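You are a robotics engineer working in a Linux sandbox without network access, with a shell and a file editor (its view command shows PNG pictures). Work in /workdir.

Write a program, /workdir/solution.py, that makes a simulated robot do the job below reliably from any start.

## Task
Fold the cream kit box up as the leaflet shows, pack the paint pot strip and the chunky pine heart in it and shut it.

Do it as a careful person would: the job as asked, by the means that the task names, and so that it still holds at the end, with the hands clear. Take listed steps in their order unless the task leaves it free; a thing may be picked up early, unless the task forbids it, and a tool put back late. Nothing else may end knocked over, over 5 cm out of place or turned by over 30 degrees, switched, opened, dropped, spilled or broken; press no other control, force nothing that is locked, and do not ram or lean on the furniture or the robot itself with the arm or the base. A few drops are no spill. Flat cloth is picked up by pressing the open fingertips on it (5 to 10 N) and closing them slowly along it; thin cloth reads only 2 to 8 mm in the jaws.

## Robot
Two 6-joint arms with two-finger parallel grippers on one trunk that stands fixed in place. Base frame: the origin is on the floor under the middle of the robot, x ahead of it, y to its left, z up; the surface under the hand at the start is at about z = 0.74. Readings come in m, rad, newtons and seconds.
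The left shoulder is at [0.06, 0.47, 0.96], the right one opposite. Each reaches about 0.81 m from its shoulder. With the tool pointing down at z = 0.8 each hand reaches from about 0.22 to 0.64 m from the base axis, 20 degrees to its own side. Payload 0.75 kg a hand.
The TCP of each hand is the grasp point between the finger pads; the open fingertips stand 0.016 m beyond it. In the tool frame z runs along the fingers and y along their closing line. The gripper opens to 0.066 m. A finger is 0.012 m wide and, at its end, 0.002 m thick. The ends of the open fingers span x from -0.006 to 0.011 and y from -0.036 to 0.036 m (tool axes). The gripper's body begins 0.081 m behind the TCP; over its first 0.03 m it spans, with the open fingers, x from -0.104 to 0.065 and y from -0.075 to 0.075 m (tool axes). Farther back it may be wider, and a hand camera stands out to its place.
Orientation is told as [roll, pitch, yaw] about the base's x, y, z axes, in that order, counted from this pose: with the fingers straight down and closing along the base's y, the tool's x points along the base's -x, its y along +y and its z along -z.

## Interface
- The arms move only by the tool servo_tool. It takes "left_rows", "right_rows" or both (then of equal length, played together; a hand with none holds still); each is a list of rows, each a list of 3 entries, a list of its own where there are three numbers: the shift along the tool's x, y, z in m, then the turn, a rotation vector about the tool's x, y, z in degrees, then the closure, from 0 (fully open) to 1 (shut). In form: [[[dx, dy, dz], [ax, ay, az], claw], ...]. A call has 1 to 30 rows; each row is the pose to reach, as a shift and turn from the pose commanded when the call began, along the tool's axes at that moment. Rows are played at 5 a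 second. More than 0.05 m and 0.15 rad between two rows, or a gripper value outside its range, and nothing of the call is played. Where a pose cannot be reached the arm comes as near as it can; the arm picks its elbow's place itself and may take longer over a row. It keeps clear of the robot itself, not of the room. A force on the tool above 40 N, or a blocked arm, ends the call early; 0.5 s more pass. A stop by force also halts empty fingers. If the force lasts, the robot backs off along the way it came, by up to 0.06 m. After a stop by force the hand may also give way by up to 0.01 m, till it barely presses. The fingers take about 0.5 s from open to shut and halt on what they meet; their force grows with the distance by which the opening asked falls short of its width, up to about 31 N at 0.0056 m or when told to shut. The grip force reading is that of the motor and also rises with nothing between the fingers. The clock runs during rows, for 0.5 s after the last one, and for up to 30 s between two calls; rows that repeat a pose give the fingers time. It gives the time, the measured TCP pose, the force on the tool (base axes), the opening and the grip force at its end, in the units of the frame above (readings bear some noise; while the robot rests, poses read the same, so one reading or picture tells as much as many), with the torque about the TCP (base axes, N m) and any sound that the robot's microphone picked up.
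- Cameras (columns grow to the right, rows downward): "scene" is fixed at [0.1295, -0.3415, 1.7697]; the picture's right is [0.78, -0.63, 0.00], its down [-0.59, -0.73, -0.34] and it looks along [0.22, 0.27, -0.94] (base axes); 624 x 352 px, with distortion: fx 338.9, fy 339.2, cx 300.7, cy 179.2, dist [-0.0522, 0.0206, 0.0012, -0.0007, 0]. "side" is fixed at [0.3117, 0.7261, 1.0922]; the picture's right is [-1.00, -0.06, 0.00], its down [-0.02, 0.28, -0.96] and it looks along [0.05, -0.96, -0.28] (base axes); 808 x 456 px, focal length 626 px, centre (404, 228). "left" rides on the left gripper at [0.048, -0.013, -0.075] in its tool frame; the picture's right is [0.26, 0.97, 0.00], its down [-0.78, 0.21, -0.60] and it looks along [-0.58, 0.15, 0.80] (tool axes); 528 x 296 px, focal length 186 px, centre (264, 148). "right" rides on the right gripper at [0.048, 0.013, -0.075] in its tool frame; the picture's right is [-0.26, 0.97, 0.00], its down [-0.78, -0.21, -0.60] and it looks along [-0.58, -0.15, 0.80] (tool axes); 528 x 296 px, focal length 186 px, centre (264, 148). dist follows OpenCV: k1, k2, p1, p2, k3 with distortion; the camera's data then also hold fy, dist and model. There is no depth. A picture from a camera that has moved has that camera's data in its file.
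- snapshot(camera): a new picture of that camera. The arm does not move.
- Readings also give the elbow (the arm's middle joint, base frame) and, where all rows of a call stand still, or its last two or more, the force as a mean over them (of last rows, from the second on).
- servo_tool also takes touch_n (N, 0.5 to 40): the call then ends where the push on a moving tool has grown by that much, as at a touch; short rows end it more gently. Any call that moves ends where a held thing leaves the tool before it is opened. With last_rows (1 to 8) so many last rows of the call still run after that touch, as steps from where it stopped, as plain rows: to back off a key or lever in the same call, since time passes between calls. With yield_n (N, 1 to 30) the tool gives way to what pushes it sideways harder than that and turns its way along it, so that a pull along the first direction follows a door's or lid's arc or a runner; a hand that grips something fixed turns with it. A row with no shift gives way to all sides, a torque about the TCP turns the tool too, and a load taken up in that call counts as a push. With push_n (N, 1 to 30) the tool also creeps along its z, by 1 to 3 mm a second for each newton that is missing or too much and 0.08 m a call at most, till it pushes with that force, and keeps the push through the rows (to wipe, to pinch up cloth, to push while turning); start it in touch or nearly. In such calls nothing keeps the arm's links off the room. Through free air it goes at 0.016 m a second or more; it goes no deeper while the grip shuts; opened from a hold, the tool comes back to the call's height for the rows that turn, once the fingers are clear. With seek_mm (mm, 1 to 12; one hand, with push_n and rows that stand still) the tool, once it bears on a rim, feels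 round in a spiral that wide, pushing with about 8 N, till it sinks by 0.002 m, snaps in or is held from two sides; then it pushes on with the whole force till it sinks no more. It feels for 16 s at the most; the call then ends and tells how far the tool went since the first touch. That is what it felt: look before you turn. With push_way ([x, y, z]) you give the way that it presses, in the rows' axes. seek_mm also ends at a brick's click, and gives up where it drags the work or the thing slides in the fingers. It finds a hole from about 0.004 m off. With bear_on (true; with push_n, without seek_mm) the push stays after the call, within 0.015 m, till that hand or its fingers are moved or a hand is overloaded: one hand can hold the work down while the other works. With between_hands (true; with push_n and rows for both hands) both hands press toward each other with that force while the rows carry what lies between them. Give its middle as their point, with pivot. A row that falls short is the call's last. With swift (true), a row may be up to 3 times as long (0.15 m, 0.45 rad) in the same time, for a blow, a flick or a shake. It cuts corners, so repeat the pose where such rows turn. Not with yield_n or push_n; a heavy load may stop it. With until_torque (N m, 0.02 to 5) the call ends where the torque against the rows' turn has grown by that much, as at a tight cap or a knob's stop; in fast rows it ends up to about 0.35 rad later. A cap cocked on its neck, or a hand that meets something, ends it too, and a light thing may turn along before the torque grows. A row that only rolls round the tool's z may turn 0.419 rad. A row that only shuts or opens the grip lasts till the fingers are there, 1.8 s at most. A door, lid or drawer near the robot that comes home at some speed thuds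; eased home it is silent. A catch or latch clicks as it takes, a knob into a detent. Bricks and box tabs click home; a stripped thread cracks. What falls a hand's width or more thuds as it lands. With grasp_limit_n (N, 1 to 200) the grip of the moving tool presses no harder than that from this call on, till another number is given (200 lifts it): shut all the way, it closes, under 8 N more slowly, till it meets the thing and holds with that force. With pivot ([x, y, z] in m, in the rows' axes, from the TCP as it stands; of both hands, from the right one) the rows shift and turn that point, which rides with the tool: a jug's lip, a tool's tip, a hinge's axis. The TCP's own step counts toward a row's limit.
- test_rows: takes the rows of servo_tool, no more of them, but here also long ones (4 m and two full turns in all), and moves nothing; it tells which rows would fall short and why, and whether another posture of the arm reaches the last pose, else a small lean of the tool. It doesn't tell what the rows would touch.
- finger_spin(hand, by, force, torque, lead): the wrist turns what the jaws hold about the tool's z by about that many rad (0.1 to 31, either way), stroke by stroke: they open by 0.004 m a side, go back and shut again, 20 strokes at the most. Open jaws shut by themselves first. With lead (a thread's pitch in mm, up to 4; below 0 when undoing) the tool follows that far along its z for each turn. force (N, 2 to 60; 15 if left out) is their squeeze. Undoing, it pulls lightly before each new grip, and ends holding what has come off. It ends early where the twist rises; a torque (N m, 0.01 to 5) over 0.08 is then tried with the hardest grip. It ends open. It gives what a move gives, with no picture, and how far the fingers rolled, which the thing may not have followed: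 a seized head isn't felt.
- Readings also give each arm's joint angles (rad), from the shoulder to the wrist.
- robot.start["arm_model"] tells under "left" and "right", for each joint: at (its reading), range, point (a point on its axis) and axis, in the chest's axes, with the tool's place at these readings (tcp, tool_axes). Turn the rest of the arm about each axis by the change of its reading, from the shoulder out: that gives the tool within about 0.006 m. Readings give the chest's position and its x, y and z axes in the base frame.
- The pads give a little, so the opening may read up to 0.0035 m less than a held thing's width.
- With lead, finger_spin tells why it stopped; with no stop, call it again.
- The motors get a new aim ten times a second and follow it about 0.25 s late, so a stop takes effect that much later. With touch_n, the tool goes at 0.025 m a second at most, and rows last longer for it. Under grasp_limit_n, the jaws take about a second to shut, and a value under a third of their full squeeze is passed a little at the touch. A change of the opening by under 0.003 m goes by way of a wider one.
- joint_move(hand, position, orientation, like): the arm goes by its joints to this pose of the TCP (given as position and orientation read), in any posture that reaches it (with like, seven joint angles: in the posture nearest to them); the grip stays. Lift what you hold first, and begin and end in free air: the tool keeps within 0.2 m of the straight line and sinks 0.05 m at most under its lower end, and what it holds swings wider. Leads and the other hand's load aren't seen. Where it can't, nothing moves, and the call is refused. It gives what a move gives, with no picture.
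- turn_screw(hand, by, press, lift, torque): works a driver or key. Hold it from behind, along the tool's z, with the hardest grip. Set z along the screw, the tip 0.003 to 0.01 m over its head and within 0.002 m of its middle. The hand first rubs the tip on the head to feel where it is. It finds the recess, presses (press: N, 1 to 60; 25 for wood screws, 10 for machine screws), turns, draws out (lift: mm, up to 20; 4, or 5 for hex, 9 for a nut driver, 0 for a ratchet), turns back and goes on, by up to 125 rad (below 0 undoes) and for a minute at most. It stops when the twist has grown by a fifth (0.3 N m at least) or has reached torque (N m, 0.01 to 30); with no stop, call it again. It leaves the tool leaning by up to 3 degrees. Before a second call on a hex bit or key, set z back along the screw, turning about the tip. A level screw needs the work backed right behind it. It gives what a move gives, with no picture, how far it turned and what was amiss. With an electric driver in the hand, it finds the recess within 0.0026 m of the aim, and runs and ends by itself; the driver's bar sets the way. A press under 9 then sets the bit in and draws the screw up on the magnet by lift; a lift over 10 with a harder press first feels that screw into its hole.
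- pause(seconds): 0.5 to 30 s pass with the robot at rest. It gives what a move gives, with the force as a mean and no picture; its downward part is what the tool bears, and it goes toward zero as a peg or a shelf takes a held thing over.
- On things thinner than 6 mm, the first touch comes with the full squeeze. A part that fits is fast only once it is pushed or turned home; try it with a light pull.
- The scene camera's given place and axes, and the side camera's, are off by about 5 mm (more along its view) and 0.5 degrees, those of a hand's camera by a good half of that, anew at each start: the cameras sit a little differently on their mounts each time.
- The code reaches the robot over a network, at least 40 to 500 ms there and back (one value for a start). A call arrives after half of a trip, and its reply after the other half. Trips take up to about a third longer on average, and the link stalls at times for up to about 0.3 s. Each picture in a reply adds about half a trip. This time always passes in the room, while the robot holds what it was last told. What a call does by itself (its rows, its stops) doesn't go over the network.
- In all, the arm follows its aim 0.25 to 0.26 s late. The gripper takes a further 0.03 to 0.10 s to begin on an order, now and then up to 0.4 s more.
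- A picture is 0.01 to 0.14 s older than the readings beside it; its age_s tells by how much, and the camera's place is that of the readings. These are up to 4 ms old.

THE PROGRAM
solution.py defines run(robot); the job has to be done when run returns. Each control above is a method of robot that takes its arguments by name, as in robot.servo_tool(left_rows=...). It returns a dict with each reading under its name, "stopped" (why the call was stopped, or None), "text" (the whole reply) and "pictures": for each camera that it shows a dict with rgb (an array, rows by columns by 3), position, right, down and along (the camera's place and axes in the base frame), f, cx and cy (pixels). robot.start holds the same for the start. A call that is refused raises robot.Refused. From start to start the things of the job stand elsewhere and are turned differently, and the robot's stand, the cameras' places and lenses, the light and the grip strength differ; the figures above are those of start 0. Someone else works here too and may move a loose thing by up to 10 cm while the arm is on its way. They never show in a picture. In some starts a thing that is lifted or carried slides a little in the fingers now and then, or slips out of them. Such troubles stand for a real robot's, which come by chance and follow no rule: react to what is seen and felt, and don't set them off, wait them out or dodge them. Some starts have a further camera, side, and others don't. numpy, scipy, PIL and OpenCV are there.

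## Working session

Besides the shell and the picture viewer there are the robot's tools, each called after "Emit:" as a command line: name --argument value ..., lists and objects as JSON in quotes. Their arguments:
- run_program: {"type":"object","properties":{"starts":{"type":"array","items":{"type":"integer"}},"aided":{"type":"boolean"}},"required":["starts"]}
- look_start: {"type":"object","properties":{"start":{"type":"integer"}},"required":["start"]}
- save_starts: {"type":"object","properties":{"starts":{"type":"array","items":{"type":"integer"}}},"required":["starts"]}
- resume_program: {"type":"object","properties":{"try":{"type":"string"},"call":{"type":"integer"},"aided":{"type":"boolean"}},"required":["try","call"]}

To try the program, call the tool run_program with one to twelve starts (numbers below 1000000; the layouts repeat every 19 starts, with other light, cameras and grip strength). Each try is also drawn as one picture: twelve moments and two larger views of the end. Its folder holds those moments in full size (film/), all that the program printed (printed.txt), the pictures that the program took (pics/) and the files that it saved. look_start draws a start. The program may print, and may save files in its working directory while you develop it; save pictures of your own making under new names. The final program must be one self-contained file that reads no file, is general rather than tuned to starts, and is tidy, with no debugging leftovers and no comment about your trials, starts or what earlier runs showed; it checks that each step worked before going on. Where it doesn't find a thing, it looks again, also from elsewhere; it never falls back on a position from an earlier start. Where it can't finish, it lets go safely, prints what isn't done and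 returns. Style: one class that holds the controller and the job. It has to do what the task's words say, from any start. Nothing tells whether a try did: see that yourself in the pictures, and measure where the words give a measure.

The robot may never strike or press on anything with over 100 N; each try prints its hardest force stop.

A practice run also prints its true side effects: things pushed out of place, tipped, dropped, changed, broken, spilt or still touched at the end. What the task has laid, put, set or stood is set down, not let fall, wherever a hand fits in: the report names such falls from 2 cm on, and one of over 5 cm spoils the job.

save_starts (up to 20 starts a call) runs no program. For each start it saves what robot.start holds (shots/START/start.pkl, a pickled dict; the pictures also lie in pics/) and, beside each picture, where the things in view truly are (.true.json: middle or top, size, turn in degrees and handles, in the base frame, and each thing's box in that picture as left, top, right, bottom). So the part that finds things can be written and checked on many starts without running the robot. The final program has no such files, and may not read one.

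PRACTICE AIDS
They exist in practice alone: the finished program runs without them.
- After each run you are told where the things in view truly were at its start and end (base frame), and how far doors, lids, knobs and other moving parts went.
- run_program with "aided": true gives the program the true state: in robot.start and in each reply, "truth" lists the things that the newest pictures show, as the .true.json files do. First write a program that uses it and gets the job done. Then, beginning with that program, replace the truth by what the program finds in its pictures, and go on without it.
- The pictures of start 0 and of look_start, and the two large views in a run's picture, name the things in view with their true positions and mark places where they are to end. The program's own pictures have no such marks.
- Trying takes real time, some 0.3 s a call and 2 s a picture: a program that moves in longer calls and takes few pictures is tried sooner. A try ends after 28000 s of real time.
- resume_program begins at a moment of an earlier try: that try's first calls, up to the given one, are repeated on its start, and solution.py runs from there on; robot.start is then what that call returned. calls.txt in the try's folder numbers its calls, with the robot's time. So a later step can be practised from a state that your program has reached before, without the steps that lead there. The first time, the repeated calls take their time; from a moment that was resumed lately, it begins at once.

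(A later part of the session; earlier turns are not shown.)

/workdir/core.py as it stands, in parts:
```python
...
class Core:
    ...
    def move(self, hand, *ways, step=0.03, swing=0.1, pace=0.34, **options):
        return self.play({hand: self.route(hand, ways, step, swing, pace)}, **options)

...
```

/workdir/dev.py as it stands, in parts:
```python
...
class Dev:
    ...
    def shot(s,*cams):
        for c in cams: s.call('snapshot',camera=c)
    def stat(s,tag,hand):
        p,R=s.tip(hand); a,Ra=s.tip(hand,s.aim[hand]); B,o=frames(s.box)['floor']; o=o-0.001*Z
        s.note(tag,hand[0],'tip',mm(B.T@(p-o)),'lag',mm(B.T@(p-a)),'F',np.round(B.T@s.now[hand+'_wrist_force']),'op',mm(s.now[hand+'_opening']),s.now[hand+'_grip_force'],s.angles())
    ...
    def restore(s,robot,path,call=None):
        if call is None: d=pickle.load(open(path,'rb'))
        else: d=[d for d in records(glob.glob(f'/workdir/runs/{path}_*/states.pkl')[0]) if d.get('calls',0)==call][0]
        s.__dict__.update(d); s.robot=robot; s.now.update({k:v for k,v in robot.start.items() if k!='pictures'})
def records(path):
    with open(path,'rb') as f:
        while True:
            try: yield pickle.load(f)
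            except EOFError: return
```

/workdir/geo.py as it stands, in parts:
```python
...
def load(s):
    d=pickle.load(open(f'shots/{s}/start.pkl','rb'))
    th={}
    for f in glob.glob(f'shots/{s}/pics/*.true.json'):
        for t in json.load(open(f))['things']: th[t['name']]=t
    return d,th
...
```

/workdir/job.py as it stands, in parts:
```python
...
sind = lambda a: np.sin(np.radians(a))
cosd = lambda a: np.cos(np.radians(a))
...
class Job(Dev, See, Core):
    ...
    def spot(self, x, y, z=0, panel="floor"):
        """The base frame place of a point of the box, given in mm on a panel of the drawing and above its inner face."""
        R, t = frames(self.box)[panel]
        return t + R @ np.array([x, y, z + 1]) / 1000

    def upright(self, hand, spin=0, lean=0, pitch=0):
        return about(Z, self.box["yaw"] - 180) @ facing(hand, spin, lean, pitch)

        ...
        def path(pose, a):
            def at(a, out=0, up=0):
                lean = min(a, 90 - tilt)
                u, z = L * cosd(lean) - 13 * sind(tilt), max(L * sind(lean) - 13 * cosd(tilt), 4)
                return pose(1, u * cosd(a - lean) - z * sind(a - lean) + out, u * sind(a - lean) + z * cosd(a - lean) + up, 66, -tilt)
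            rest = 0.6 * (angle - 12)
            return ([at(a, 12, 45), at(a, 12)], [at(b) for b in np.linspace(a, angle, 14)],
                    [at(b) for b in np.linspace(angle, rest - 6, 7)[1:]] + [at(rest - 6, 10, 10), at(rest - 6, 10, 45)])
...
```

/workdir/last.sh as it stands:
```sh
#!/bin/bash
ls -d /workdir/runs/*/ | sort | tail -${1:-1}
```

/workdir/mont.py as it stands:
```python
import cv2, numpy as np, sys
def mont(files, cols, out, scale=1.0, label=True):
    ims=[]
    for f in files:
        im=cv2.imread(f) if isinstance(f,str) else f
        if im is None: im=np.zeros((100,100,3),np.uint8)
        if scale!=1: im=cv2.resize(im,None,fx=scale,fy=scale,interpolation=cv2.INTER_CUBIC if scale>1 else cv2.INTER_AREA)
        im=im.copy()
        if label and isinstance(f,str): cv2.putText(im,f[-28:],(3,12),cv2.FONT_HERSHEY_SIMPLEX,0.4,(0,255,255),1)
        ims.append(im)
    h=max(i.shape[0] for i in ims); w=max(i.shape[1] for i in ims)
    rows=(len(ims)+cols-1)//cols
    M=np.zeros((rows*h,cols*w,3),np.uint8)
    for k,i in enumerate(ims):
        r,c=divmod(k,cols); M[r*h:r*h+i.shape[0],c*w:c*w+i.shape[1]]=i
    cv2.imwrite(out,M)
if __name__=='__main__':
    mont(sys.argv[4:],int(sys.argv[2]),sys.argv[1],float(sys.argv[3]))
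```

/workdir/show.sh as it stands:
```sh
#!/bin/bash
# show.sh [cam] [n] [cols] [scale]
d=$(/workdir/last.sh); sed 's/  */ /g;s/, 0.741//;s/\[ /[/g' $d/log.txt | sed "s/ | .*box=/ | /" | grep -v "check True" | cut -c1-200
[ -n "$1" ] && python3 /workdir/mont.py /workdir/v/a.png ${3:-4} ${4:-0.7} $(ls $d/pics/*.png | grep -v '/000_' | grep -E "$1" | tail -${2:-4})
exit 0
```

Emit:
resume_program --try "072_start10" --call 500 --aided true

```text
start 10: the program crashed; ended at 985 s after 6 calls; force stops 0; side effects: kit box back is still touched; kit box flap is still touched; picture: runs/074_start10/film.png
truly, at the start (base frame, m): cream kit box middle [0.382, -0.011, 0.741], turned -172.0 degrees; paint pot strip middle [0.355, 0.302, 0.752], turned -99.0 degrees; cream kit box inside top [0.382, -0.012, 0.742], turned -172.0 degrees; chunky pine heart middle [0.459, 0.251, 0.75], turned 147.0 degrees; cream kit box right side middle [0.28, -0.025, 0.741], turned to -0.0 degrees (shut 90.0, open 0.0); cream kit box back wall middle [0.396, -0.117, 0.741], turned to -0.0 degrees (shut 90.0, open 0.0); cream kit box right back ear middle [0.295, -0.13, 0.741], turned to 0.0 degrees (shut 90.0, open 0.0); cream kit box front wall middle [0.367, 0.095, 0.741], turned to -0.0 degrees (shut 90.0, open 0.0); cream kit box inner wall middle [0.359, 0.152, 0.741], turned to -0.0 degrees (shut 90.0, open 0.0); cream kit box right front ear middle [0.266, 0.081, 0.741], turned to -0.0 degrees (shut 90.0, open 0.0); cream kit box left side middle [0.484, 0.003, 0.741], turned to -0.0 degrees (shut 90.0, open 0.0); cream kit box wall top middle [0.363, 0.124, 0.741], turned to -0.0 degrees (shut 90.0, open 0.0); cream kit box left back ear middle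 [0.498, -0.102, 0.741], turned to 0.0 degrees (shut 90.0, open 0.0); cream kit box left front ear middle [0.469, 0.109, 0.741], turned to -0.0 degrees (shut 90.0, open 0.0); cream kit box lid middle [0.41, -0.218, 0.741], turned to 0.0 degrees (shut 90.0, open 0.0); blue sock middle [0.549, 0.345, 0.744], its own corners (two of the hem, then the upper outer ends) [[0.408, 0.382, 0.745], [0.541, 0.279, 0.745], [0.701, 0.352, 0.746], [0.674, 0.402, 0.747]], the middle of its top edge [0.521, 0.35, 0.741], 100% lying open
truly, at the end (base frame, m): paint pot strip middle [0.355, 0.302, 0.752], turned -99.0 degrees; chunky pine heart middle [0.459, 0.251, 0.75], turned 147.0 degrees; cream kit box lid flap middle [0.353, 0.042, 0.837], turned to 28.4 degrees (shut 90.0, open 0.0); cream kit box front wall middle [0.353, 0.041, 0.811], turned to 89.7 degrees (shut 90.0, open 0.0); cream kit box back wall middle [0.357, -0.115, 0.766], turned to 87.4 degrees (shut 90.0, open 0.0); cream kit box lid middle [0.355, -0.051, 0.816], turned to 89.7 degrees (shut 90.0, open 0.0); cream kit box right back ear middle [0.309, -0.113, 0.767], turned to 89.4 degrees (shut 90.0, open 0.0); cream kit box left side middle [0.432, -0.035, 0.789], turned to 89.2 degrees (shut 90.0, open 0.0); cream kit box right lid wing middle [0.282, -0.043, 0.797], turned to 87.9 degrees (shut 90.0, open 0.0); cream kit box right side middle [0.278, -0.038, 0.789], turned to 89.2 degrees (shut 90.0, open 0.0); kit box leaflet middle [0.683, -0.065, 0.873], turned -97.0 degrees; blue sock middle [0.549, 0.345, 0.744], its own corners (two of the hem, then the upper outer ends) [[0.408, 0.382, 0.745], [0.541, 0.279, 0.745], [0.701, 0.352, 0.746], [0.674, 0.402, 0.747]], the middle of its top edge [0.521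, 0.35, 0.741], 100% lying open; blue sock middle [0.549, 0.44, 0.744], its own corners (two of the hem, then the upper outer ends) [[0.408, 0.477, 0.745], [0.541, 0.374, 0.745], [0.701, 0.447, 0.746], [0.674, 0.497, 0.747]], the middle of its top edge [0.521, 0.445, 0.741], 100% lying open
truly, parts that move: cream kit box right side turns from 90 (shut) to 0 (open) degrees: -0 at the start, -0 to 89.2 on the way, 89.2 at the end; cream kit box back wall turns from 90 (shut) to 0 (open) degrees: -0 at the start, -0 to 87.4 on the way, 87.4 at the end; cream kit box right back ear turns from 90 (shut) to 0 (open) degrees: 0 at the start, 0 to 90.8 on the way, 89.4 at the end; cream kit box front wall turns from 90 (shut) to 0 (open) degrees: -0 at the start, -0 to 89.9 on the way, 89.7 at the end; cream kit box inner wall turns from 90 (shut) to 0 (open) degrees: -0 at the start, -0 to 89.7 on the way, 89.7 at the end; cream kit box right front ear turns from 90 (shut) to 0 (open) degrees: -0 at the start, -0 to -0 on the way, -0 at the end; cream kit box left side turns from 90 (shut) to 0 (open) degrees: -0 at the start, -0 to 89.2 on the way, 89.2 at the end; cream kit box wall top turns from 90 (shut) to 0 (open) degrees: -0 at the start, -0 to 89.9 on the way, 89.4 at the end
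Traceback (most recent call last):
  File "solution.py", line 19, in run
    step("left", corner(22, 34))
    ~~~~^^^^^^^^^^^^^^^^^^^^^^^^
  File "solution.py", line 16, in step
    assert np.linalg.norm(self.tip(hand)[0] - ways[-1][0]) < 0.012
           ^^^^^^^^^^^^^^^^^^^^^^^^^^^^^^^^^^^^^^^^^^^^^^^^^^^^^^^
AssertionError
```

```bash
cd /workdir; ./show.sh "left|right|scene" 12 4 0.6 | sed 's/Rs=.*ridge=[0-9]*//' | tail -14
```

```text
[502 979] tuck l tip [-0.7 -94.5 127.3] lag [-0.7 -0.4 -3.7] F [3. -3. 1.] op 66.2 0.0  back=85 lid=70 Rw=87 flap=56 box=341,-18,182
[504 982] tuck l tip [-0.9 -63.4 83.2] lag [-0.9 -1.4 -2.5] F [1. -4. 0.] op 66.2 0.1  back=86 lid=74 Rw=88 flap=56 box=341,-19,182
[506 984] tuck l tip [-15.3 -61.1 90.8] lag [-15.3 -13.2 -2.4] F [2. -14. 7.] op 37.5 12.8  back=87 lid=90 Rw=88 flap=28 box=355,-29,181 tilt=16
```

View /workdir/v/a.png

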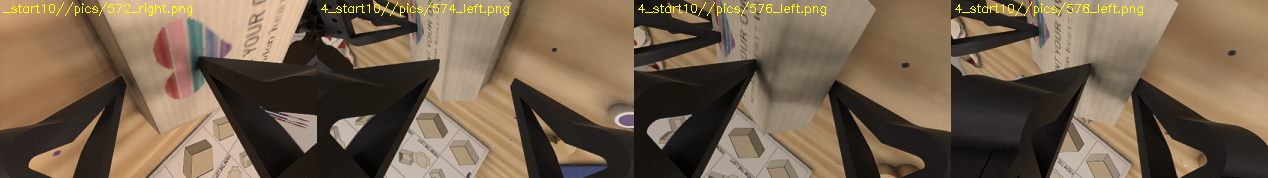

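```bash
cd /workdir
cat > solution.py <<'E'
import sys; sys.path.insert(0,'/workdir')
from job import *
def run(robot):
    self=j=Job.__new__(Job); j.restore(robot,'072',500)
    def astride(y, z, gap=0, lean=50):
        return self.spot(0, y + gap / 2 * cosd(lean), z - gap / 2 * sind(lean)), self.upright("right", 0, lean), 1 - gap / 66
    poke = lambda y, z, lean: (self.spot(0, y, z), self.upright("left", 0, lean), 1)
    guide = lambda y, z, lean: (self.spot(0, y + 33 * cosd(lean), z + 33 * sind(lean)), self.upright("left", 0, lean), 0)
    def step(hand, *ways):
        assert self.move(hand, *ways, step=0.012, pace=0.12, slips=True)
        self.shot(hand); self.stat("tuck", hand)
        assert np.linalg.norm(self.tip(hand)[0] - ways[-1][0]) < 0.012
    step("left", poke(-100, 35, 45), poke(-135, 50, 35), poke(-135, 130, 28), guide(-110, 125, 28))
    step("left", guide(-106, 80, 28), guide(-94, 78, 28))
    step("left", guide(-81, 66, 30))
    step("left", guide(-65, 62, 28))
    step("left", guide(-65, 62, 18))
    step("left", guide(-66, 60, 9))
    step("left", guide(-92, 60, 8))
    step("left", guide(-100, 52, 0))
    step("right", astride(46, 84, 66, 41), astride(80, 140, 66, 20))
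    step("left", guide(-100, 120, 0))
    self.robot.pause(seconds=5)
    self.shot("left", "right", "scene"); self.stat("off", "right")
E
```

```text
(no output)
```

Emit:
resume_program --try "072_start10" --call 500 --aided true

```text
start 10: the program crashed; ended at 987 s after 10 calls; force stops 0; side effects: kit box front is still touched; kit box back is still touched; kit box lid is still touched; kit box flap is still touched; picture: runs/075_start10/film.png
truly, at the start (base frame, m): cream kit box middle [0.382, -0.011, 0.741], turned -172.0 degrees; paint pot strip middle [0.355, 0.302, 0.752], turned -99.0 degrees; cream kit box inside top [0.382, -0.012, 0.742], turned -172.0 degrees; chunky pine heart middle [0.459, 0.251, 0.75], turned 147.0 degrees; cream kit box right side middle [0.28, -0.025, 0.741], turned to -0.0 degrees (shut 90.0, open 0.0); cream kit box back wall middle [0.396, -0.117, 0.741], turned to -0.0 degrees (shut 90.0, open 0.0); cream kit box right back ear middle [0.295, -0.13, 0.741], turned to 0.0 degrees (shut 90.0, open 0.0); cream kit box front wall middle [0.367, 0.095, 0.741], turned to -0.0 degrees (shut 90.0, open 0.0); cream kit box inner wall middle [0.359, 0.152, 0.741], turned to -0.0 degrees (shut 90.0, open 0.0); cream kit box right front ear middle [0.266, 0.081, 0.741], turned to -0.0 degrees (shut 90.0, open 0.0); cream kit box left side middle [0.484, 0.003, 0.741], turned to -0.0 degrees (shut 90.0, open 0.0); cream kit box wall top middle [0.363, 0.124, 0.741], turned to -0.0 degrees (shut 90.0, open 0.0); cream kit box left back ear middle [0.498, -0.102, 0.741], turned to 0.0 degrees (shut 90.0, open 0.0); cream kit box left front ear middle [0.469, 0.109, 0.741], turned to -0.0 degrees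 (shut 90.0, open 0.0); cream kit box lid middle [0.41, -0.218, 0.741], turned to 0.0 degrees (shut 90.0, open 0.0); blue sock middle [0.549, 0.345, 0.744], its own corners (two of the hem, then the upper outer ends) [[0.408, 0.382, 0.745], [0.541, 0.279, 0.745], [0.701, 0.352, 0.746], [0.674, 0.402, 0.747]], the middle of its top edge [0.521, 0.35, 0.741], 100% lying open
truly, at the end (base frame, m): cream kit box middle [0.355, -0.025, 0.763], turned -178.0 degrees; paint pot strip middle [0.355, 0.302, 0.752], turned -99.0 degrees; chunky pine heart middle [0.459, 0.251, 0.75], turned 147.0 degrees; cream kit box lid flap middle [0.353, 0.034, 0.854], turned to 53.2 degrees (shut 90.0, open 0.0); cream kit box back wall middle [0.358, -0.111, 0.766], turned to 86.7 degrees (shut 90.0, open 0.0); cream kit box front wall middle [0.352, 0.045, 0.811], turned to 89.5 degrees (shut 90.0, open 0.0); cream kit box lid middle [0.356, -0.053, 0.827], turned to 81.0 degrees (shut 90.0, open 0.0); cream kit box right back ear middle [0.31, -0.109, 0.767], turned to 89.4 degrees (shut 90.0, open 0.0); cream kit box left lid wing middle [0.429, -0.037, 0.81], turned to 87.7 degrees (shut 90.0, open 0.0); cream kit box right lid wing middle [0.283, -0.043, 0.81], turned to 87.7 degrees (shut 90.0, open 0.0); cream kit box right side middle [0.279, -0.035, 0.789], turned to 89.2 degrees (shut 90.0, open 0.0); kit box leaflet middle [0.683, -0.065, 0.873], turned -97.0 degrees; blue sock middle [0.549, 0.345, 0.744], its own corners (two of the hem, then the upper outer ends) [[0.408, 0.382, 0.745], [0.541, 0.279, 0.745], [0.701, 0.352, 0.746], [0.674, 0.402, 0.747]], the middle of its top edge [0.521, 0.35, 0.741], 100% lying open
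truly, parts that move: cream kit box right side turns from 90 (shut) to 0 (open) degrees: -0 at the start, -0 to 89.2 on the way, 89.2 at the end; cream kit box back wall turns from 90 (shut) to 0 (open) degrees: -0 at the start, -0 to 86.7 on the way, 86.7 at the end; cream kit box right back ear turns from 90 (shut) to 0 (open) degrees: 0 at the start, 0 to 89.4 on the way, 89.4 at the end; cream kit box front wall turns from 90 (shut) to 0 (open) degrees: -0 at the start, -0 to 89.5 on the way, 89.5 at the end; cream kit box inner wall turns from 90 (shut) to 0 (open) degrees: -0 at the start, -0 to -0 on the way, -0 at the end; cream kit box right front ear turns from 90 (shut) to 0 (open) degrees: -0 at the start, -0 to -0 on the way, -0 at the end; cream kit box left side turns from 90 (shut) to 0 (open) degrees: -0 at the start, -0 to 89.2 on the way, 89.2 at the end; cream kit box wall top turns from 90 (shut) to 0 (open) degrees: -0 at the start, -0 to 89.6 on the way, 89.5 at the end
Traceback (most recent call last):
  File "solution.py", line 17, in run
    step("left", guide(-65, 62, 18))
    ~~~~^^^^^^^^^^^^^^^^^^^^^^^^^^^^
  File "solution.py", line 12, in step
    assert np.linalg.norm(self.tip(hand)[0] - ways[-1][0]) < 0.012
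           ^^^^^^^^^^^^^^^^^^^^^^^^^^^^^^^^^^^^^^^^^^^^^^^^^^^^^^^
AssertionError
```

```bash
cd /workdir; ./show.sh "left|right|scene" 12 4 0.6 | sed 's/Rs=.*ridge=[0-9]*//' | tail -14
```

```text
[502 979] tuck l tip [-0.9 -81.4 138.6] lag [-0.9 -0.6 -3.9] F [3. -3. 0.] op 65.8 0.0  back=85 lid=70 Rw=87 Lw=87 flap=56 box=341,-18,182
[504 982] tuck l tip [0.1 -66.6 92.9] lag [0.1 -1.7 -2.6] F [3. -3. 2.] op 65.8 0.2  back=85 lid=71 Rw=88 Lw=88 flap=56 box=341,-19,182
[506 983] tuck l tip [-0.5 -53.6 81.5] lag [-0.5 -1.2 -3. ] F [2. -4. 2.] op 65.8 0.2  back=86 lid=72 Rw=88 Lw=88 flap=56 box=341,-19,182
[508 985] tuck l tip [-9.5 -41.3 82.1] lag [-9.5 -5.5 2.6] F [4. -13. 10.] op 65.9 0.3  back=86 lid=76 Rw=88 Lw=88 flap=56 box=349,-24,182 tilt=5
[510 987] tuck l tip [-15.7 -31.4 93.2] lag [-15.7 2.2 19. ] F [3. -13. 16.] op 66.3 1.1  back=87 lid=81 Rw=88 Lw=88 flap=53 box=355,-25,182 tilt=16
```

View /workdir/v/a.png

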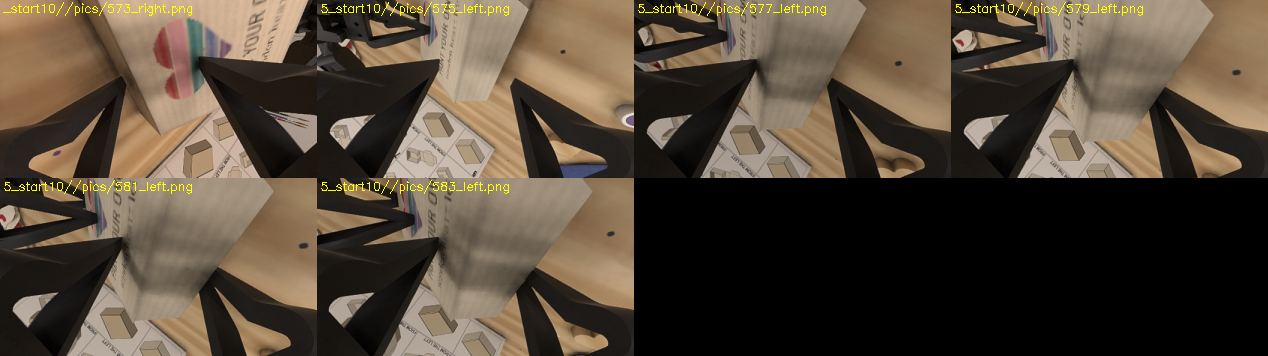

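```bash
cd /workdir
cat > solution.py <<'E'
import sys; sys.path.insert(0,'/workdir')
from job import *
def run(robot):
    self=j=Job.__new__(Job); j.restore(robot,'072',500)
    def astride(y, z, gap=0, lean=50):
        return self.spot(0, y + gap / 2 * cosd(lean), z - gap / 2 * sind(lean)), self.upright("right", 0, lean), 1 - gap / 66
    poke = lambda y, z, lean: (self.spot(0, y, z), self.upright("left", 0, lean), 1)
    def step(hand, *ways):
        assert self.move(hand, *ways, step=0.012, pace=0.12, slips=True)
        self.shot(hand); self.stat("tuck", hand)
        assert np.linalg.norm(self.tip(hand)[0] - ways[-1][0]) < 0.012
    step("left", poke(-100, 35, 45), poke(-125, 50, 35), poke(-115, 76, 28))
    step("right", astride(48, 85, 66, 55))
    step("left", poke(-88, 76, 28))
    step("left", poke(-78, 67, 28))
    step("left", poke(-66, 61, 28))
    step("right", astride(36, 74, 66, 41))
    step("right", astride(30, 66, 66, 33))
    step("right", astride(27, 60, 66, 28))
    step("left", poke(-100, 72, 35))
    step("right", astride(25, 54, 66, 22))
    step("left", poke(-90, 90, 35), poke(-58, 75, 30), poke(-58, 52, 30))
    step("right", astride(34, 65, 66, 20), astride(60, 140, 66, 20))
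    step("left", poke(-58, 70, 30), poke(-80, 140, 30))
    self.robot.pause(seconds=5)
    self.shot("left", "right", "scene"); self.stat("off", "right")
E
```

```text
(no output)
```

Emit:
resume_program --try "072_start10" --call 500 --aided true

```text
start 10: the program crashed; ended at 987 s after 14 calls; force stops 0; side effects: kit box lid is still touched; kit box flap is still touched; picture: runs/076_start10/film.png
truly, at the start (base frame, m): cream kit box middle [0.382, -0.011, 0.741], turned -172.0 degrees; paint pot strip middle [0.355, 0.302, 0.752], turned -99.0 degrees; cream kit box inside top [0.382, -0.012, 0.742], turned -172.0 degrees; chunky pine heart middle [0.459, 0.251, 0.75], turned 147.0 degrees; cream kit box right side middle [0.28, -0.025, 0.741], turned to -0.0 degrees (shut 90.0, open 0.0); cream kit box back wall middle [0.396, -0.117, 0.741], turned to -0.0 degrees (shut 90.0, open 0.0); cream kit box right back ear middle [0.295, -0.13, 0.741], turned to 0.0 degrees (shut 90.0, open 0.0); cream kit box front wall middle [0.367, 0.095, 0.741], turned to -0.0 degrees (shut 90.0, open 0.0); cream kit box inner wall middle [0.359, 0.152, 0.741], turned to -0.0 degrees (shut 90.0, open 0.0); cream kit box right front ear middle [0.266, 0.081, 0.741], turned to -0.0 degrees (shut 90.0, open 0.0); cream kit box left side middle [0.484, 0.003, 0.741], turned to -0.0 degrees (shut 90.0, open 0.0); cream kit box wall top middle [0.363, 0.124, 0.741], turned to -0.0 degrees (shut 90.0, open 0.0); cream kit box left back ear middle [0.498, -0.102, 0.741], turned to 0.0 degrees (shut 90.0, open 0.0); cream kit box left front ear middle [0.469, 0.109, 0.741], turned to -0.0 degrees (shut 90.0, open 0.0); cream kit box lid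 middle [0.41, -0.218, 0.741], turned to 0.0 degrees (shut 90.0, open 0.0); blue sock middle [0.549, 0.345, 0.744], its own corners (two of the hem, then the upper outer ends) [[0.408, 0.382, 0.745], [0.541, 0.279, 0.745], [0.701, 0.352, 0.746], [0.674, 0.402, 0.747]], the middle of its top edge [0.521, 0.35, 0.741], 100% lying open
truly, at the end (base frame, m): cream kit box middle [0.349, 0.001, 0.741], turned -176.0 degrees; paint pot strip middle [0.355, 0.302, 0.752], turned -99.0 degrees; cream kit box inside top [0.349, 0.0, 0.742], turned -176.0 degrees; chunky pine heart middle [0.459, 0.251, 0.75], turned 147.0 degrees; cream kit box wall top middle [0.344, 0.079, 0.794], turned to 89.5 degrees (shut 90.0, open 0.0); cream kit box front wall middle [0.344, 0.082, 0.768], turned to 89.5 degrees (shut 90.0, open 0.0); cream kit box back wall middle [0.355, -0.079, 0.768], turned to 90.5 degrees (shut 90.0, open 0.0); cream kit box lid middle [0.351, -0.024, 0.847], turned to 45.2 degrees (shut 90.0, open 0.0); cream kit box left back ear middle [0.402, -0.073, 0.768], turned to 90.1 degrees (shut 90.0, open 0.0); cream kit box right back ear middle [0.307, -0.079, 0.768], turned to 90.1 degrees (shut 90.0, open 0.0); cream kit box lid flap middle [0.346, 0.046, 0.885], turned to 87.7 degrees (shut 90.0, open 0.0); cream kit box left lid wing middle [0.423, -0.003, 0.835], turned to 86.1 degrees (shut 90.0, open 0.0); cream kit box right lid wing middle [0.276, -0.012, 0.835], turned to 85.9 degrees (shut 90.0, open 0.0); cream kit box left side middle [0.426, 0.006, 0.768], turned to 89.2 degrees (shut 90.0, open 0.0); cream kit box right side middle [0.273, -0.004, 0.768], turned to 89.2 degrees (shut 90.0, open 0.0); kit box leaflet middle [0.683, -0.065,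 0.873], turned -97.0 degrees
truly, parts that move: cream kit box right side turns from 90 (shut) to 0 (open) degrees: -0 at the start, -0 to 89.2 on the way, 89.2 at the end; cream kit box back wall turns from 90 (shut) to 0 (open) degrees: -0 at the start, -0 to 90.5 on the way, 90.5 at the end; cream kit box right back ear turns from 90 (shut) to 0 (open) degrees: 0 at the start, 0 to 90.1 on the way, 90.1 at the end; cream kit box front wall turns from 90 (shut) to 0 (open) degrees: -0 at the start, -0 to 89.5 on the way, 89.5 at the end; cream kit box inner wall turns from 90 (shut) to 0 (open) degrees: -0 at the start, -0 to -0 on the way, -0 at the end; cream kit box right front ear turns from 90 (shut) to 0 (open) degrees: -0 at the start, -0 to -0 on the way, -0 at the end; cream kit box left side turns from 90 (shut) to 0 (open) degrees: -0 at the start, -0 to 89.2 on the way, 89.2 at the end; cream kit box wall top turns from 90 (shut) to 0 (open) degrees: -0 at the start, -0 to 89.6 on the way, 89.5 at the end
Traceback (most recent call last):
  File "solution.py", line 18, in run
    step("right", astride(30, 66, 66, 33))
    ~~~~^^^^^^^^^^^^^^^^^^^^^^^^^^^^^^^^^^
  File "solution.py", line 11, in step
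    assert np.linalg.norm(self.tip(hand)[0] - ways[-1][0]) < 0.012
           ^^^^^^^^^^^^^^^^^^^^^^^^^^^^^^^^^^^^^^^^^^^^^^^^^^^^^^^
AssertionError
```

```bash
cd /workdir; ./show.sh "left|right|scene" 12 4 0.6 | sed 's/Rs=.*ridge=[0-9]*//' | tail -16
```

```text
[502 976] tuck l tip [-1.8 -115.7 76.4] lag [-1.8 -0.7 -1.6] F [-0. 1. -3.] op 0.0 25.4  back=86 lid=70 Rw=88 Lw=88 flap=56 box=341,-18,182
[504 978] tuck r tip [1.1 67.4 56.5] lag [1.1 0.5 -3.5] F [-0. -0. 1.] op 65.9 0.0  back=85 lid=67 Rw=87 Lw=87 flap=56 box=341,-18,182
[506 980] tuck l tip [0. -88.9 74.3] lag [0. -0.9 -3.7] F [2. -3. 1.] op 0.0 25.8  back=85 lid=67 Rw=87 Lw=87 flap=56 box=341,-18,182
[508 982] tuck l tip [-0.3 -78.4 65.9] lag [-0.3 -0.4 -3.1] F [1. -2. 1.] op 0.0 26.2  back=83 lid=59 Rw=87 Lw=87 flap=56 box=341,-18,182
[510 983] tuck l tip [0.7 -66.9 59.4] lag [0.7 -0.9 -3.6] F [2. -2. 1.] op 0.0 25.6  back=83 lid=59 Rw=87 Lw=87 flap=56 box=341,-18,182
[512 985] tuck r tip [-6.2 60. 62.4] lag [-6.2 -1. 8. ] F [3. 5. 6.] op 65.8 1.2  back=83 lid=54 Rw=86 Lw=86 flap=77 box=347,-2,184
[514 986] tuck r tip [-9.4 54.3 67.3] lag [-9.4 -3.4 17.2] F [6. 10. 17.] op 65.8 1.0  back=90 lid=45 Rw=86 Lw=86 flap=88 box=349,1,184
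```

```bash
cd /workdir; for r in 067 068 069 070; do echo $r; cut -c1-150 runs/${r}_start10/log.txt | sed 's/tip .*op//; s/front=90 ridge=90//' | grep -v check | head -14;  python3 -c "
from dev import *
print([d.get('calls') for d in records(glob.glob('runs/${r}_*/states.pkl')[0])])"; done
```

```text
067
[408 791] hold l  59.1 0.0 Rs=89 Ls=89 Rb=81 Lb=81  inner=89 flap=16 b
[410 794] dragged l  59.2 0.1 Rs=89 Ls=89 Rb=81 Lb=81  inner=89 flap=16 b
[414 797] bel 354.2,-21.4,182.0 Rs=89 Ls=89 Lf=84 Rb=81 Lb=81  inner=89 Rf=84 flap=16
[417 804] under r  51.7 0.0 Rs=89 Ls=89 Rb=81 Lb=81  inner=89 flap=16 
[419 807] grip r  1.5 33.5 Rs=89 Ls=89 Rb=81 Lb=81  inner=89 back=1 li
[425 820] free r  65.7 0.0 Rs=89 Ls=89 Rb=82 Lb=82 front=90 ridge=80 inner=99 back=26 l
[425 820] flip 1 [np.float64(0.36), np.float64(3138.16)]
[430 830] grip r  1.3 32.5 Rs=89 Ls=89 Lf=90 Rb=82 Lb=82 front=90 ridge=80 inner=99 bac
[434 839] wing r  3.1 33.2 Rs=89 Ls=89 Lf=90 Rb=84 Lb=84 front=90 ridge=80 inner=99 bac
[437 846] free r  40.7 0.1 Rs=89 Ls=89 Lf=90 Rb=82 Lb=82 front=90 ridge=80 inner=99 bac
[437 846] flip 1 [np.float64(0.53), np.float64(0.55)]
[442 858] grip r  1.4 32.7 Rs=89 Ls=89 Rb=82 Lb=82 front=90 ridge=80 inner=99 back=25 lid=
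[446 867] wing r  2.9 33.4 Rs=89 Ls=89 Rb=82 Lb=82 front=90 ridge=80 inner=99 back=25 lid=
[449 874] free r  39.8 0.0 Rs=89 Ls=89 Rb=82 Lb=82 front=90 ridge=80 inner=99 back=25 l
[403, 404, 405, 406, 407, 408, 409, 410, 411, 412, 414, 415, 417, 419, 421, 425, 427, 428, 430, 434, 435, 437, 439, 440, 442, 446, 447, 449, 451, 452, 454, 456, 457, 460, 461, 461, 462, 463, 465, 467, 469, 471, 473, 475, 477, 479]
068
[409 795] grip r  1.3 32.8 Rs=89 Ls=89 Lf=90 Rb=81 Lb=80  inner=89 box
[411 801] ear r  1.3 33.3 Rs=89 Ls=89 Rb=81 Lb=126  inner=89 back=-1 box=
[414 808] left Rs=89 Ls=90 Rb=81 Lb=64  inner=89 flap=16 box=446,26,135
[403, 404, 405, 407, 408, 409, 411, 412]
069
[408 791] hold l  59.3 0.1 Rs=89 Ls=89 Rb=81 Lb=81  inner=89 flap=16 b
[412 802] grip r  1.2 32.9 Rs=89 Ls=89 Lf=90 Rb=81 Lb=81  inner=89 box=36
[414 808] ear r  1.8 33.3 Rs=89 Ls=89 Rb=81 Lb=160  inner=89 box=368,1
[417 815] left Rs=89 Ls=89 Lf=90 Rb=81 Lb=90  inner=89 box=368,10,178
[421 827] grip r  1.3 32.8 Rs=89 Ls=89 Rb=80 Lb=90  inner=89 flap=16 box=
[423 832] ear r  1.9 32.8 Rs=89 Ls=89 Rb=159 Lb=90  inner=89 flap=16 b
[426 839] left Rs=89 Ls=89 Rb=90 Lb=90  inner=89 flap=16 box=367,10,179
[433 849] dragged l  59.7 0.2 Rs=89 Ls=89 Rb=89 Lb=89  inner=89 flap=16 b
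[437 852] bel 346.4,-21.7,181.4 Rs=89 Ls=89 Lf=90 Rb=89 Lb=89  inner=89 Rf=84 flap=16
[440 858] under r  51.5 0.2 Rs=89 Ls=89 Rb=89 Lb=89  inner=89 flap=16 
[442 861] grip r  1.4 32.7 Rs=89 Ls=89 Rb=89 Lb=89  inner=89 back=1 li
[448 875] free r  65.7 0.0 Rs=89 Ls=89 Rb=89 Lb=89  inner=89 back=28 l
[448 875] flip 1 [np.float64(0.37), np.float64(3038.91)]
[453 884] grip r  1.2 32.5 Rs=89 Ls=89 Rb=89 Lb=89  inner=89 back=28 l
[403, 404, 405, 406, 407, 408, 410, 411, 412, 414, 415, 417, 419, 420, 421, 423, 424, 426, 427, 428, 429, 430, 431, 432, 433, 434, 435, 437, 438, 440, 442, 444, 448, 450, 451, 453, 457, 458, 460]
070
[448 876] flip 1 [np.float64(0.31), np.float64(2157.38)]
[453 884] grip r  1.2 33.0 Rs=89 Ls=89 Rb=89 Lb=89  inner=89 back=2
[457 892] wing r  2.3 32.8 Rs=89 Ls=89 Lf=90 Rb=89 Lb=89  inner=89 bac
[460 900] free r  39.9 0.1 Rs=89 Ls=89 Rb=89 Lb=89  inner=89 back=29 l
[460 900] flip -1 [np.float64(126.7), np.float64(0.41)]
[465 910] grip r  1.2 33.8 Rs=89 Ls=89 Rb=89 Lb=89  inner=89 back=29 l
[469 918] wing r  2.6 33.0 Rs=89 Ls=89 Rf=90 Rb=89 Lb=89  inner=89 lid
[472 925] free r  39.8 0.0 Rs=89 Ls=89 Rb=89 Lb=89  inner=89 back=30 l
[477 936] grip r  1.2 33.2 Rs=89 Ls=89 Rb=89 Lb=89  inner=89 back=30 l
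[479 941] flap r  1.2 32.8 Rs=89 Ls=89 Rb=89 Lb=89  inner=89 lid=15 Rw=86
[483 947] free r  39.6 0.1 Rs=89 Ls=89 Rb=89 Lb=89  inner=89 back=13 l
[484 950] KEEP creased
[488 959] push r  0.1 25.9 Rs=89 Ls=89 Rb=89 Lb=89  inner=89 back=13 l
[490 961] push r  0.1 25.7 Rs=89 Ls=89 Rb=89 Lb=89  inner=89 back=18 l
[448, 450, 451, 453, 457, 458, 460, 462, 463, 465, 469, 470, 472, 474, 475, 477, 479, 480, 483, 484, 484, 485, 486, 488, 490, 492, 494, 496, 498, 500, 502, 504, 506, 508, 508, 510, 512, 514, 516, 518, 520, 522, 524, 526, 528, 530]
```

```bash
cd /workdir; python3 - <<'E'
s=open('solution.py').read()
a=s.index('    step("left", poke(-100, 35'); b=s.index('    step("left", poke(-90, 90')
s=s[:a]+'''    step("left", poke(-100, 35, 45), poke(-125, 50, 35), poke(-115, 88, 35))
    step("left", poke(-102, 86, 35), poke(-82, 70, 35))
    step("left", poke(-62, 60, 35))
    step("right", astride(34, 68, 64, 36))
    step("right", astride(32.4, 62.4, 62.1, 30.7))
    step("left", poke(-100, 72, 35))
    step("right", astride(31.5, 54, 59, 23))
'''+s[b:]
open('solution.py','w').write(s)
E
```

```text
(no output)
```

Emit:
resume_program --try "072_start10" --call 500 --aided true

```text
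start 10: the program ran to its end; ended at 1005 s after 24 calls; force stops 0; side effects: none; picture: runs/077_start10/film.png
truly, at the start (base frame, m): cream kit box middle [0.382, -0.011, 0.741], turned -172.0 degrees; paint pot strip middle [0.355, 0.302, 0.752], turned -99.0 degrees; cream kit box inside top [0.382, -0.012, 0.742], turned -172.0 degrees; chunky pine heart middle [0.459, 0.251, 0.75], turned 147.0 degrees; cream kit box right side middle [0.28, -0.025, 0.741], turned to -0.0 degrees (shut 90.0, open 0.0); cream kit box back wall middle [0.396, -0.117, 0.741], turned to -0.0 degrees (shut 90.0, open 0.0); cream kit box right back ear middle [0.295, -0.13, 0.741], turned to 0.0 degrees (shut 90.0, open 0.0); cream kit box front wall middle [0.367, 0.095, 0.741], turned to -0.0 degrees (shut 90.0, open 0.0); cream kit box inner wall middle [0.359, 0.152, 0.741], turned to -0.0 degrees (shut 90.0, open 0.0); cream kit box right front ear middle [0.266, 0.081, 0.741], turned to -0.0 degrees (shut 90.0, open 0.0); cream kit box left side middle [0.484, 0.003, 0.741], turned to -0.0 degrees (shut 90.0, open 0.0); cream kit box wall top middle [0.363, 0.124, 0.741], turned to -0.0 degrees (shut 90.0, open 0.0); cream kit box left back ear middle [0.498, -0.102, 0.741], turned to 0.0 degrees (shut 90.0, open 0.0); cream kit box left front ear middle [0.469, 0.109, 0.741], turned to -0.0 degrees (shut 90.0, open 0.0); cream kit box lid middle [0.41, -0.218, 0.741], turned to 0.0 degrees (shut 90.0, open 0.0); blue sock middle [0.549, 0.345, 0.744], its own corners (two of the hem, then the upper outer ends) [[0.408, 0.382, 0.745], [0.541, 0.279, 0.745], [0.701, 0.352, 0.746], [0.674, 0.402, 0.747]], the middle of its top edge [0.521, 0.35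, 0.741], 100% lying open
truly, at the end (base frame, m): paint pot strip middle [0.355, 0.302, 0.752], turned -99.0 degrees; chunky pine heart middle [0.459, 0.251, 0.75], turned 147.0 degrees; cream kit box wall top middle [0.338, 0.057, 0.794], turned to 89.5 degrees (shut 90.0, open 0.0); cream kit box back wall middle [0.343, -0.103, 0.768], turned to 87.8 degrees (shut 90.0, open 0.0); cream kit box front wall middle [0.338, 0.059, 0.768], turned to 89.5 degrees (shut 90.0, open 0.0); cream kit box inner wall middle [0.338, 0.053, 0.768], turned to 89.8 degrees (shut 90.0, open 0.0); cream kit box right back ear middle [0.295, -0.101, 0.768], turned to 89.5 degrees (shut 90.0, open 0.0); cream kit box lid flap middle [0.338, 0.049, 0.767], turned to 85.7 degrees (shut 90.0, open 0.0); cream kit box lid middle [0.34, -0.028, 0.791], turned to 94.1 degrees (shut 90.0, open 0.0); cream kit box left lid wing middle [0.413, -0.023, 0.771], turned to 88.0 degrees (shut 90.0, open 0.0); cream kit box right lid wing middle [0.267, -0.027, 0.771], turned to 88.0 degrees (shut 90.0, open 0.0); cream kit box left side middle [0.417, -0.019, 0.768], turned to 89.5 degrees (shut 90.0, open 0.0); cream kit box right side middle [0.264, -0.024, 0.768], turned to 89.5 degrees (shut 90.0, open 0.0); kit box leaflet middle [0.683, -0.065, 0.873], turned -97.0 degrees; blue sock middle [0.549, 0.345, 0.744], its own corners (two of the hem, then the upper outer ends) [[0.408, 0.382, 0.745], [0.541, 0.279, 0.745], [0.701, 0.352, 0.746], [0.674, 0.402, 0.747]], the middle of its top edge [0.521, 0.35, 0.741], 100% lying open
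truly, parts that move: cream kit box right side turns from 90 (shut) to 0 (open) degrees: -0 at the start, -0 to 89.5 on the way, 89.5 at the end; cream kit box back wall turns from 90 (shut) to 0 (open) degrees: -0 at the start, -0 to 88.2 on the way, 87.8 at the end; cream kit box right back ear turns from 90 (shut) to 0 (open) degrees: 0 at the start, 0 to 89.6 on the way, 89.5 at the end; cream kit box front wall turns from 90 (shut) to 0 (open) degrees: -0 at the start, -0 to 89.5 on the way, 89.5 at the end; cream kit box inner wall turns from 90 (shut) to 0 (open) degrees: -0 at the start, -0 to 89.8 on the way, 89.8 at the end; cream kit box right front ear turns from 90 (shut) to 0 (open) degrees: -0 at the start, -0 to -0 on the way, -0 at the end; cream kit box left side turns from 90 (shut) to 0 (open) degrees: -0 at the start, -0 to 89.5 on the way, 89.5 at the end; cream kit box wall top turns from 90 (shut) to 0 (open) degrees: -0 at the start, -0 to 89.6 on the way, 89.5 at the end
```

```bash
cd /workdir; ./show.sh "left|right|scene" 12 4 0.6 | sed 's/Rs=.*ridge=[0-9]*//' | tail -16
```

```text
[502 976] tuck l tip [-1.7 -115.6 88.2] lag [-1.7 -0.6 -1.8] F [0. 1. -3.] op 0.0 25.4  back=86 lid=70 Rw=88 Lw=88 flap=56 box=341,-18,182
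[504 979] tuck l tip [-1.4 -84.2 68.3] lag [-1.4 -2.2 -3.7] F [2. -4. 0.] op 0.0 26.5  back=85 lid=70 Rw=87 Lw=87 flap=69 box=342,-18,182
[506 980] tuck l tip [-1.9 -65.6 57.6] lag [-1.9 -3.6 -4.4] F [2. -4. 2.] op 0.0 25.7  back=85 lid=69 Rw=87 Lw=87 flap=98 box=342,-18,182
[508 982] tuck r tip [-3. 57.4 57.9] lag [-3. -2.5 6.7] F [2. 3. 5.] op 66.2 0.5  back=88 lid=66 Rw=87 Lw=87 flap=102 box=342,-17,182
[510 984] tuck r tip [-2.7 57.3 52.2] lag [-2.7 -1.8 3.7] F [3. 2. 2.] op 62.1 0.5  back=86 lid=79 Rw=88 Lw=88 flap=106 box=342,-19,182
[512 986] tuck l tip [0.6 -101.4 71.1] lag [0.6 -1.4 -2.9] F [-3. 4. -2.] op 0.0 26.0  back=86 lid=79 Rw=88 Lw=88 flap=93 box=342,-19,182
[514 988] tuck r tip [-0.7 57.6 43.8] lag [-0.7 -1.1 -0.7] F [4. 2. 3.] op 59.4 0.1  back=88 lid=92 Rw=88 Lw=88 flap=88 box=341,-21,182
[516 991] tuck l tip [0.8 -60.3 51.3] lag [0.8 -2.3 -2.7] F [0. 0. 3.] op 0.0 25.5  back=88 lid=94 Rw=88 Lw=88 flap=86 box=341,-21,182
[518 994] tuck r tip [2.6 92.4 126.5] lag [2.6 1.4 -4.2] F [-1. -1. -2.] op 66.1 0.0  inner=90 back=88 lid=94 Rw=88 Lw=88 flap=86 box=341,-22,182
[520 997] tuck l tip [0. -81. 138.9] lag [0. -1. -3.1] F [-3. 3. -2.] op 0.0 25.9  inner=90 back=88 lid=94 Rw=88 Lw=88 flap=86 box=340,-21,182
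[523 997] off r tip [1.7 92.4 128.2] lag [1.7 1.4 -2.5] F [-2. -3. -2.] op 66.1 0.0  inner=90 back=88 lid=94 Rw=88 Lw=88 flap=86
```

```bash
cd /workdir
python3 - <<'E'
import json,glob,numpy as np
for s in range(19):
    T={}
    for f in glob.glob(f'shots/{s}/pics/*.true.json')+glob.glob(f'shots/{s}/*.true.json'):
        d=json.load(open(f)); d=d if isinstance(d,list) else d.get('things',d)
        for t in d:
            T.setdefault(t['name'],[]).append(t)
    def g(n):
        t=T.get(n)
        if not t: return '      ?       '
        c=t[0].get('centre',t[0].get('middle')); return f"{c[0]:.2f},{c[1]:5.2f},{t[0].get('yaw',0)%360:3.0f}"
    oth={k:[tuple(np.round(t['centre'][:2],2)) for t in v] for k,v in T.items() if not k.startswith(('cream','paint','chunky','kit box leaf'))}
    print(s,'box',g('cream kit box'),'strip',g('paint pot strip'),'heart',g('chunky pine heart'),'leaf',g('kit box leaflet'),' '.join(k[:9]+':'+';'.join(f"{a:.2f},{b:.2f}" for a,b in set(v)) for k,v in oth.items()), 'side' if glob.glob(f'shots/{s}/pics/*side*') else '')
E
ls shots/3 shots/3/pics
```

```text
0 box 0.44,-0.24,143 strip 0.53, 0.14, 20 heart 0.38, 0.16,238 leaf       ?         side
1 box 0.46,-0.17,147 strip 0.43, 0.22,294 heart 0.45, 0.08,332 leaf       ?         side
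2 box 0.34,-0.10,169 strip 0.33, 0.30,295 heart 0.50, 0.20,298 leaf       ?         side
3 box 0.31,-0.23,156 strip 0.32, 0.10,211 heart 0.58,-0.07,276 leaf       ?         side
4 box 0.37,-0.19,159 strip 0.45, 0.08,250 heart 0.37, 0.14,359 leaf       ?         side
5 box 0.43,-0.07,171 strip 0.43, 0.20,356 heart 0.30, 0.14,188 leaf       ?         side
6 box 0.41,-0.30,161 strip 0.47, 0.06,184 heart 0.33, 0.07, 47 leaf       ?         side
7 box 0.42,-0.06,195 strip 0.70, 0.16,281 heart 0.31, 0.17,205 leaf       ?         side
8 box 0.42,-0.16,164 strip 0.53, 0.18, 98 heart 0.29, 0.10, 92 leaf       ?         side
9 box 0.32,-0.03,169 strip 0.41, 0.26,288 heart 0.31, 0.25,165 leaf       ?        blue sock:0.55,0.34 side
10 box 0.38,-0.01,188 strip 0.35, 0.30,261 heart 0.46, 0.25,147 leaf       ?        blue sock:0.55,0.34 side
11 box 0.40,-0.31,211 strip 0.45, 0.19, 11 heart 0.42, 0.01,273 leaf       ?         side
12 box 0.35,-0.23,156 strip 0.44, 0.06,221 heart 0.34, 0.03,240 leaf 0.63,-0.23,258  side
13 box 0.30,-0.17,196 strip 0.33, 0.14,233 heart 0.49, 0.01,304 leaf 0.58,-0.30,272  side
14 box 0.37,-0.21,177 strip 0.39, 0.05,177 heart 0.31, 0.17, 14 leaf       ?         side
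15 box 0.28,-0.24,189 strip 0.31, 0.15,  0 heart 0.33, 0.07,319 leaf 0.62,-0.23,271  side
16 box 0.30,-0.13,171 strip 0.57, 0.19,130 heart 0.32, 0.18,324 leaf 0.65,-0.14,287  side
17 box 0.37,-0.33,194 strip 0.34, 0.10,199 heart 0.37, 0.03,178 leaf       ?         side
18 box 0.36,-0.17,164 strip 0.36, 0.31,230 heart 0.41, 0.19,205 leaf 0.65,-0.18,269  side
shots/3:
pics
start.pkl

shots/3/pics:
000_left.json
000_left.png
000_left.true.json
000_right.json
000_right.png
000_right.true.json
000_scene.json
000_scene.png
000_scene.true.json
000_side.json
000_side.png
000_side.true.json
```

```bash
cd /workdir; python3 mont.py v/a.png 4 0.62 $(for s in $(seq 0 18); do ls shots/$s/pics/*scene*.png; done)
```

```text
(no output)
```

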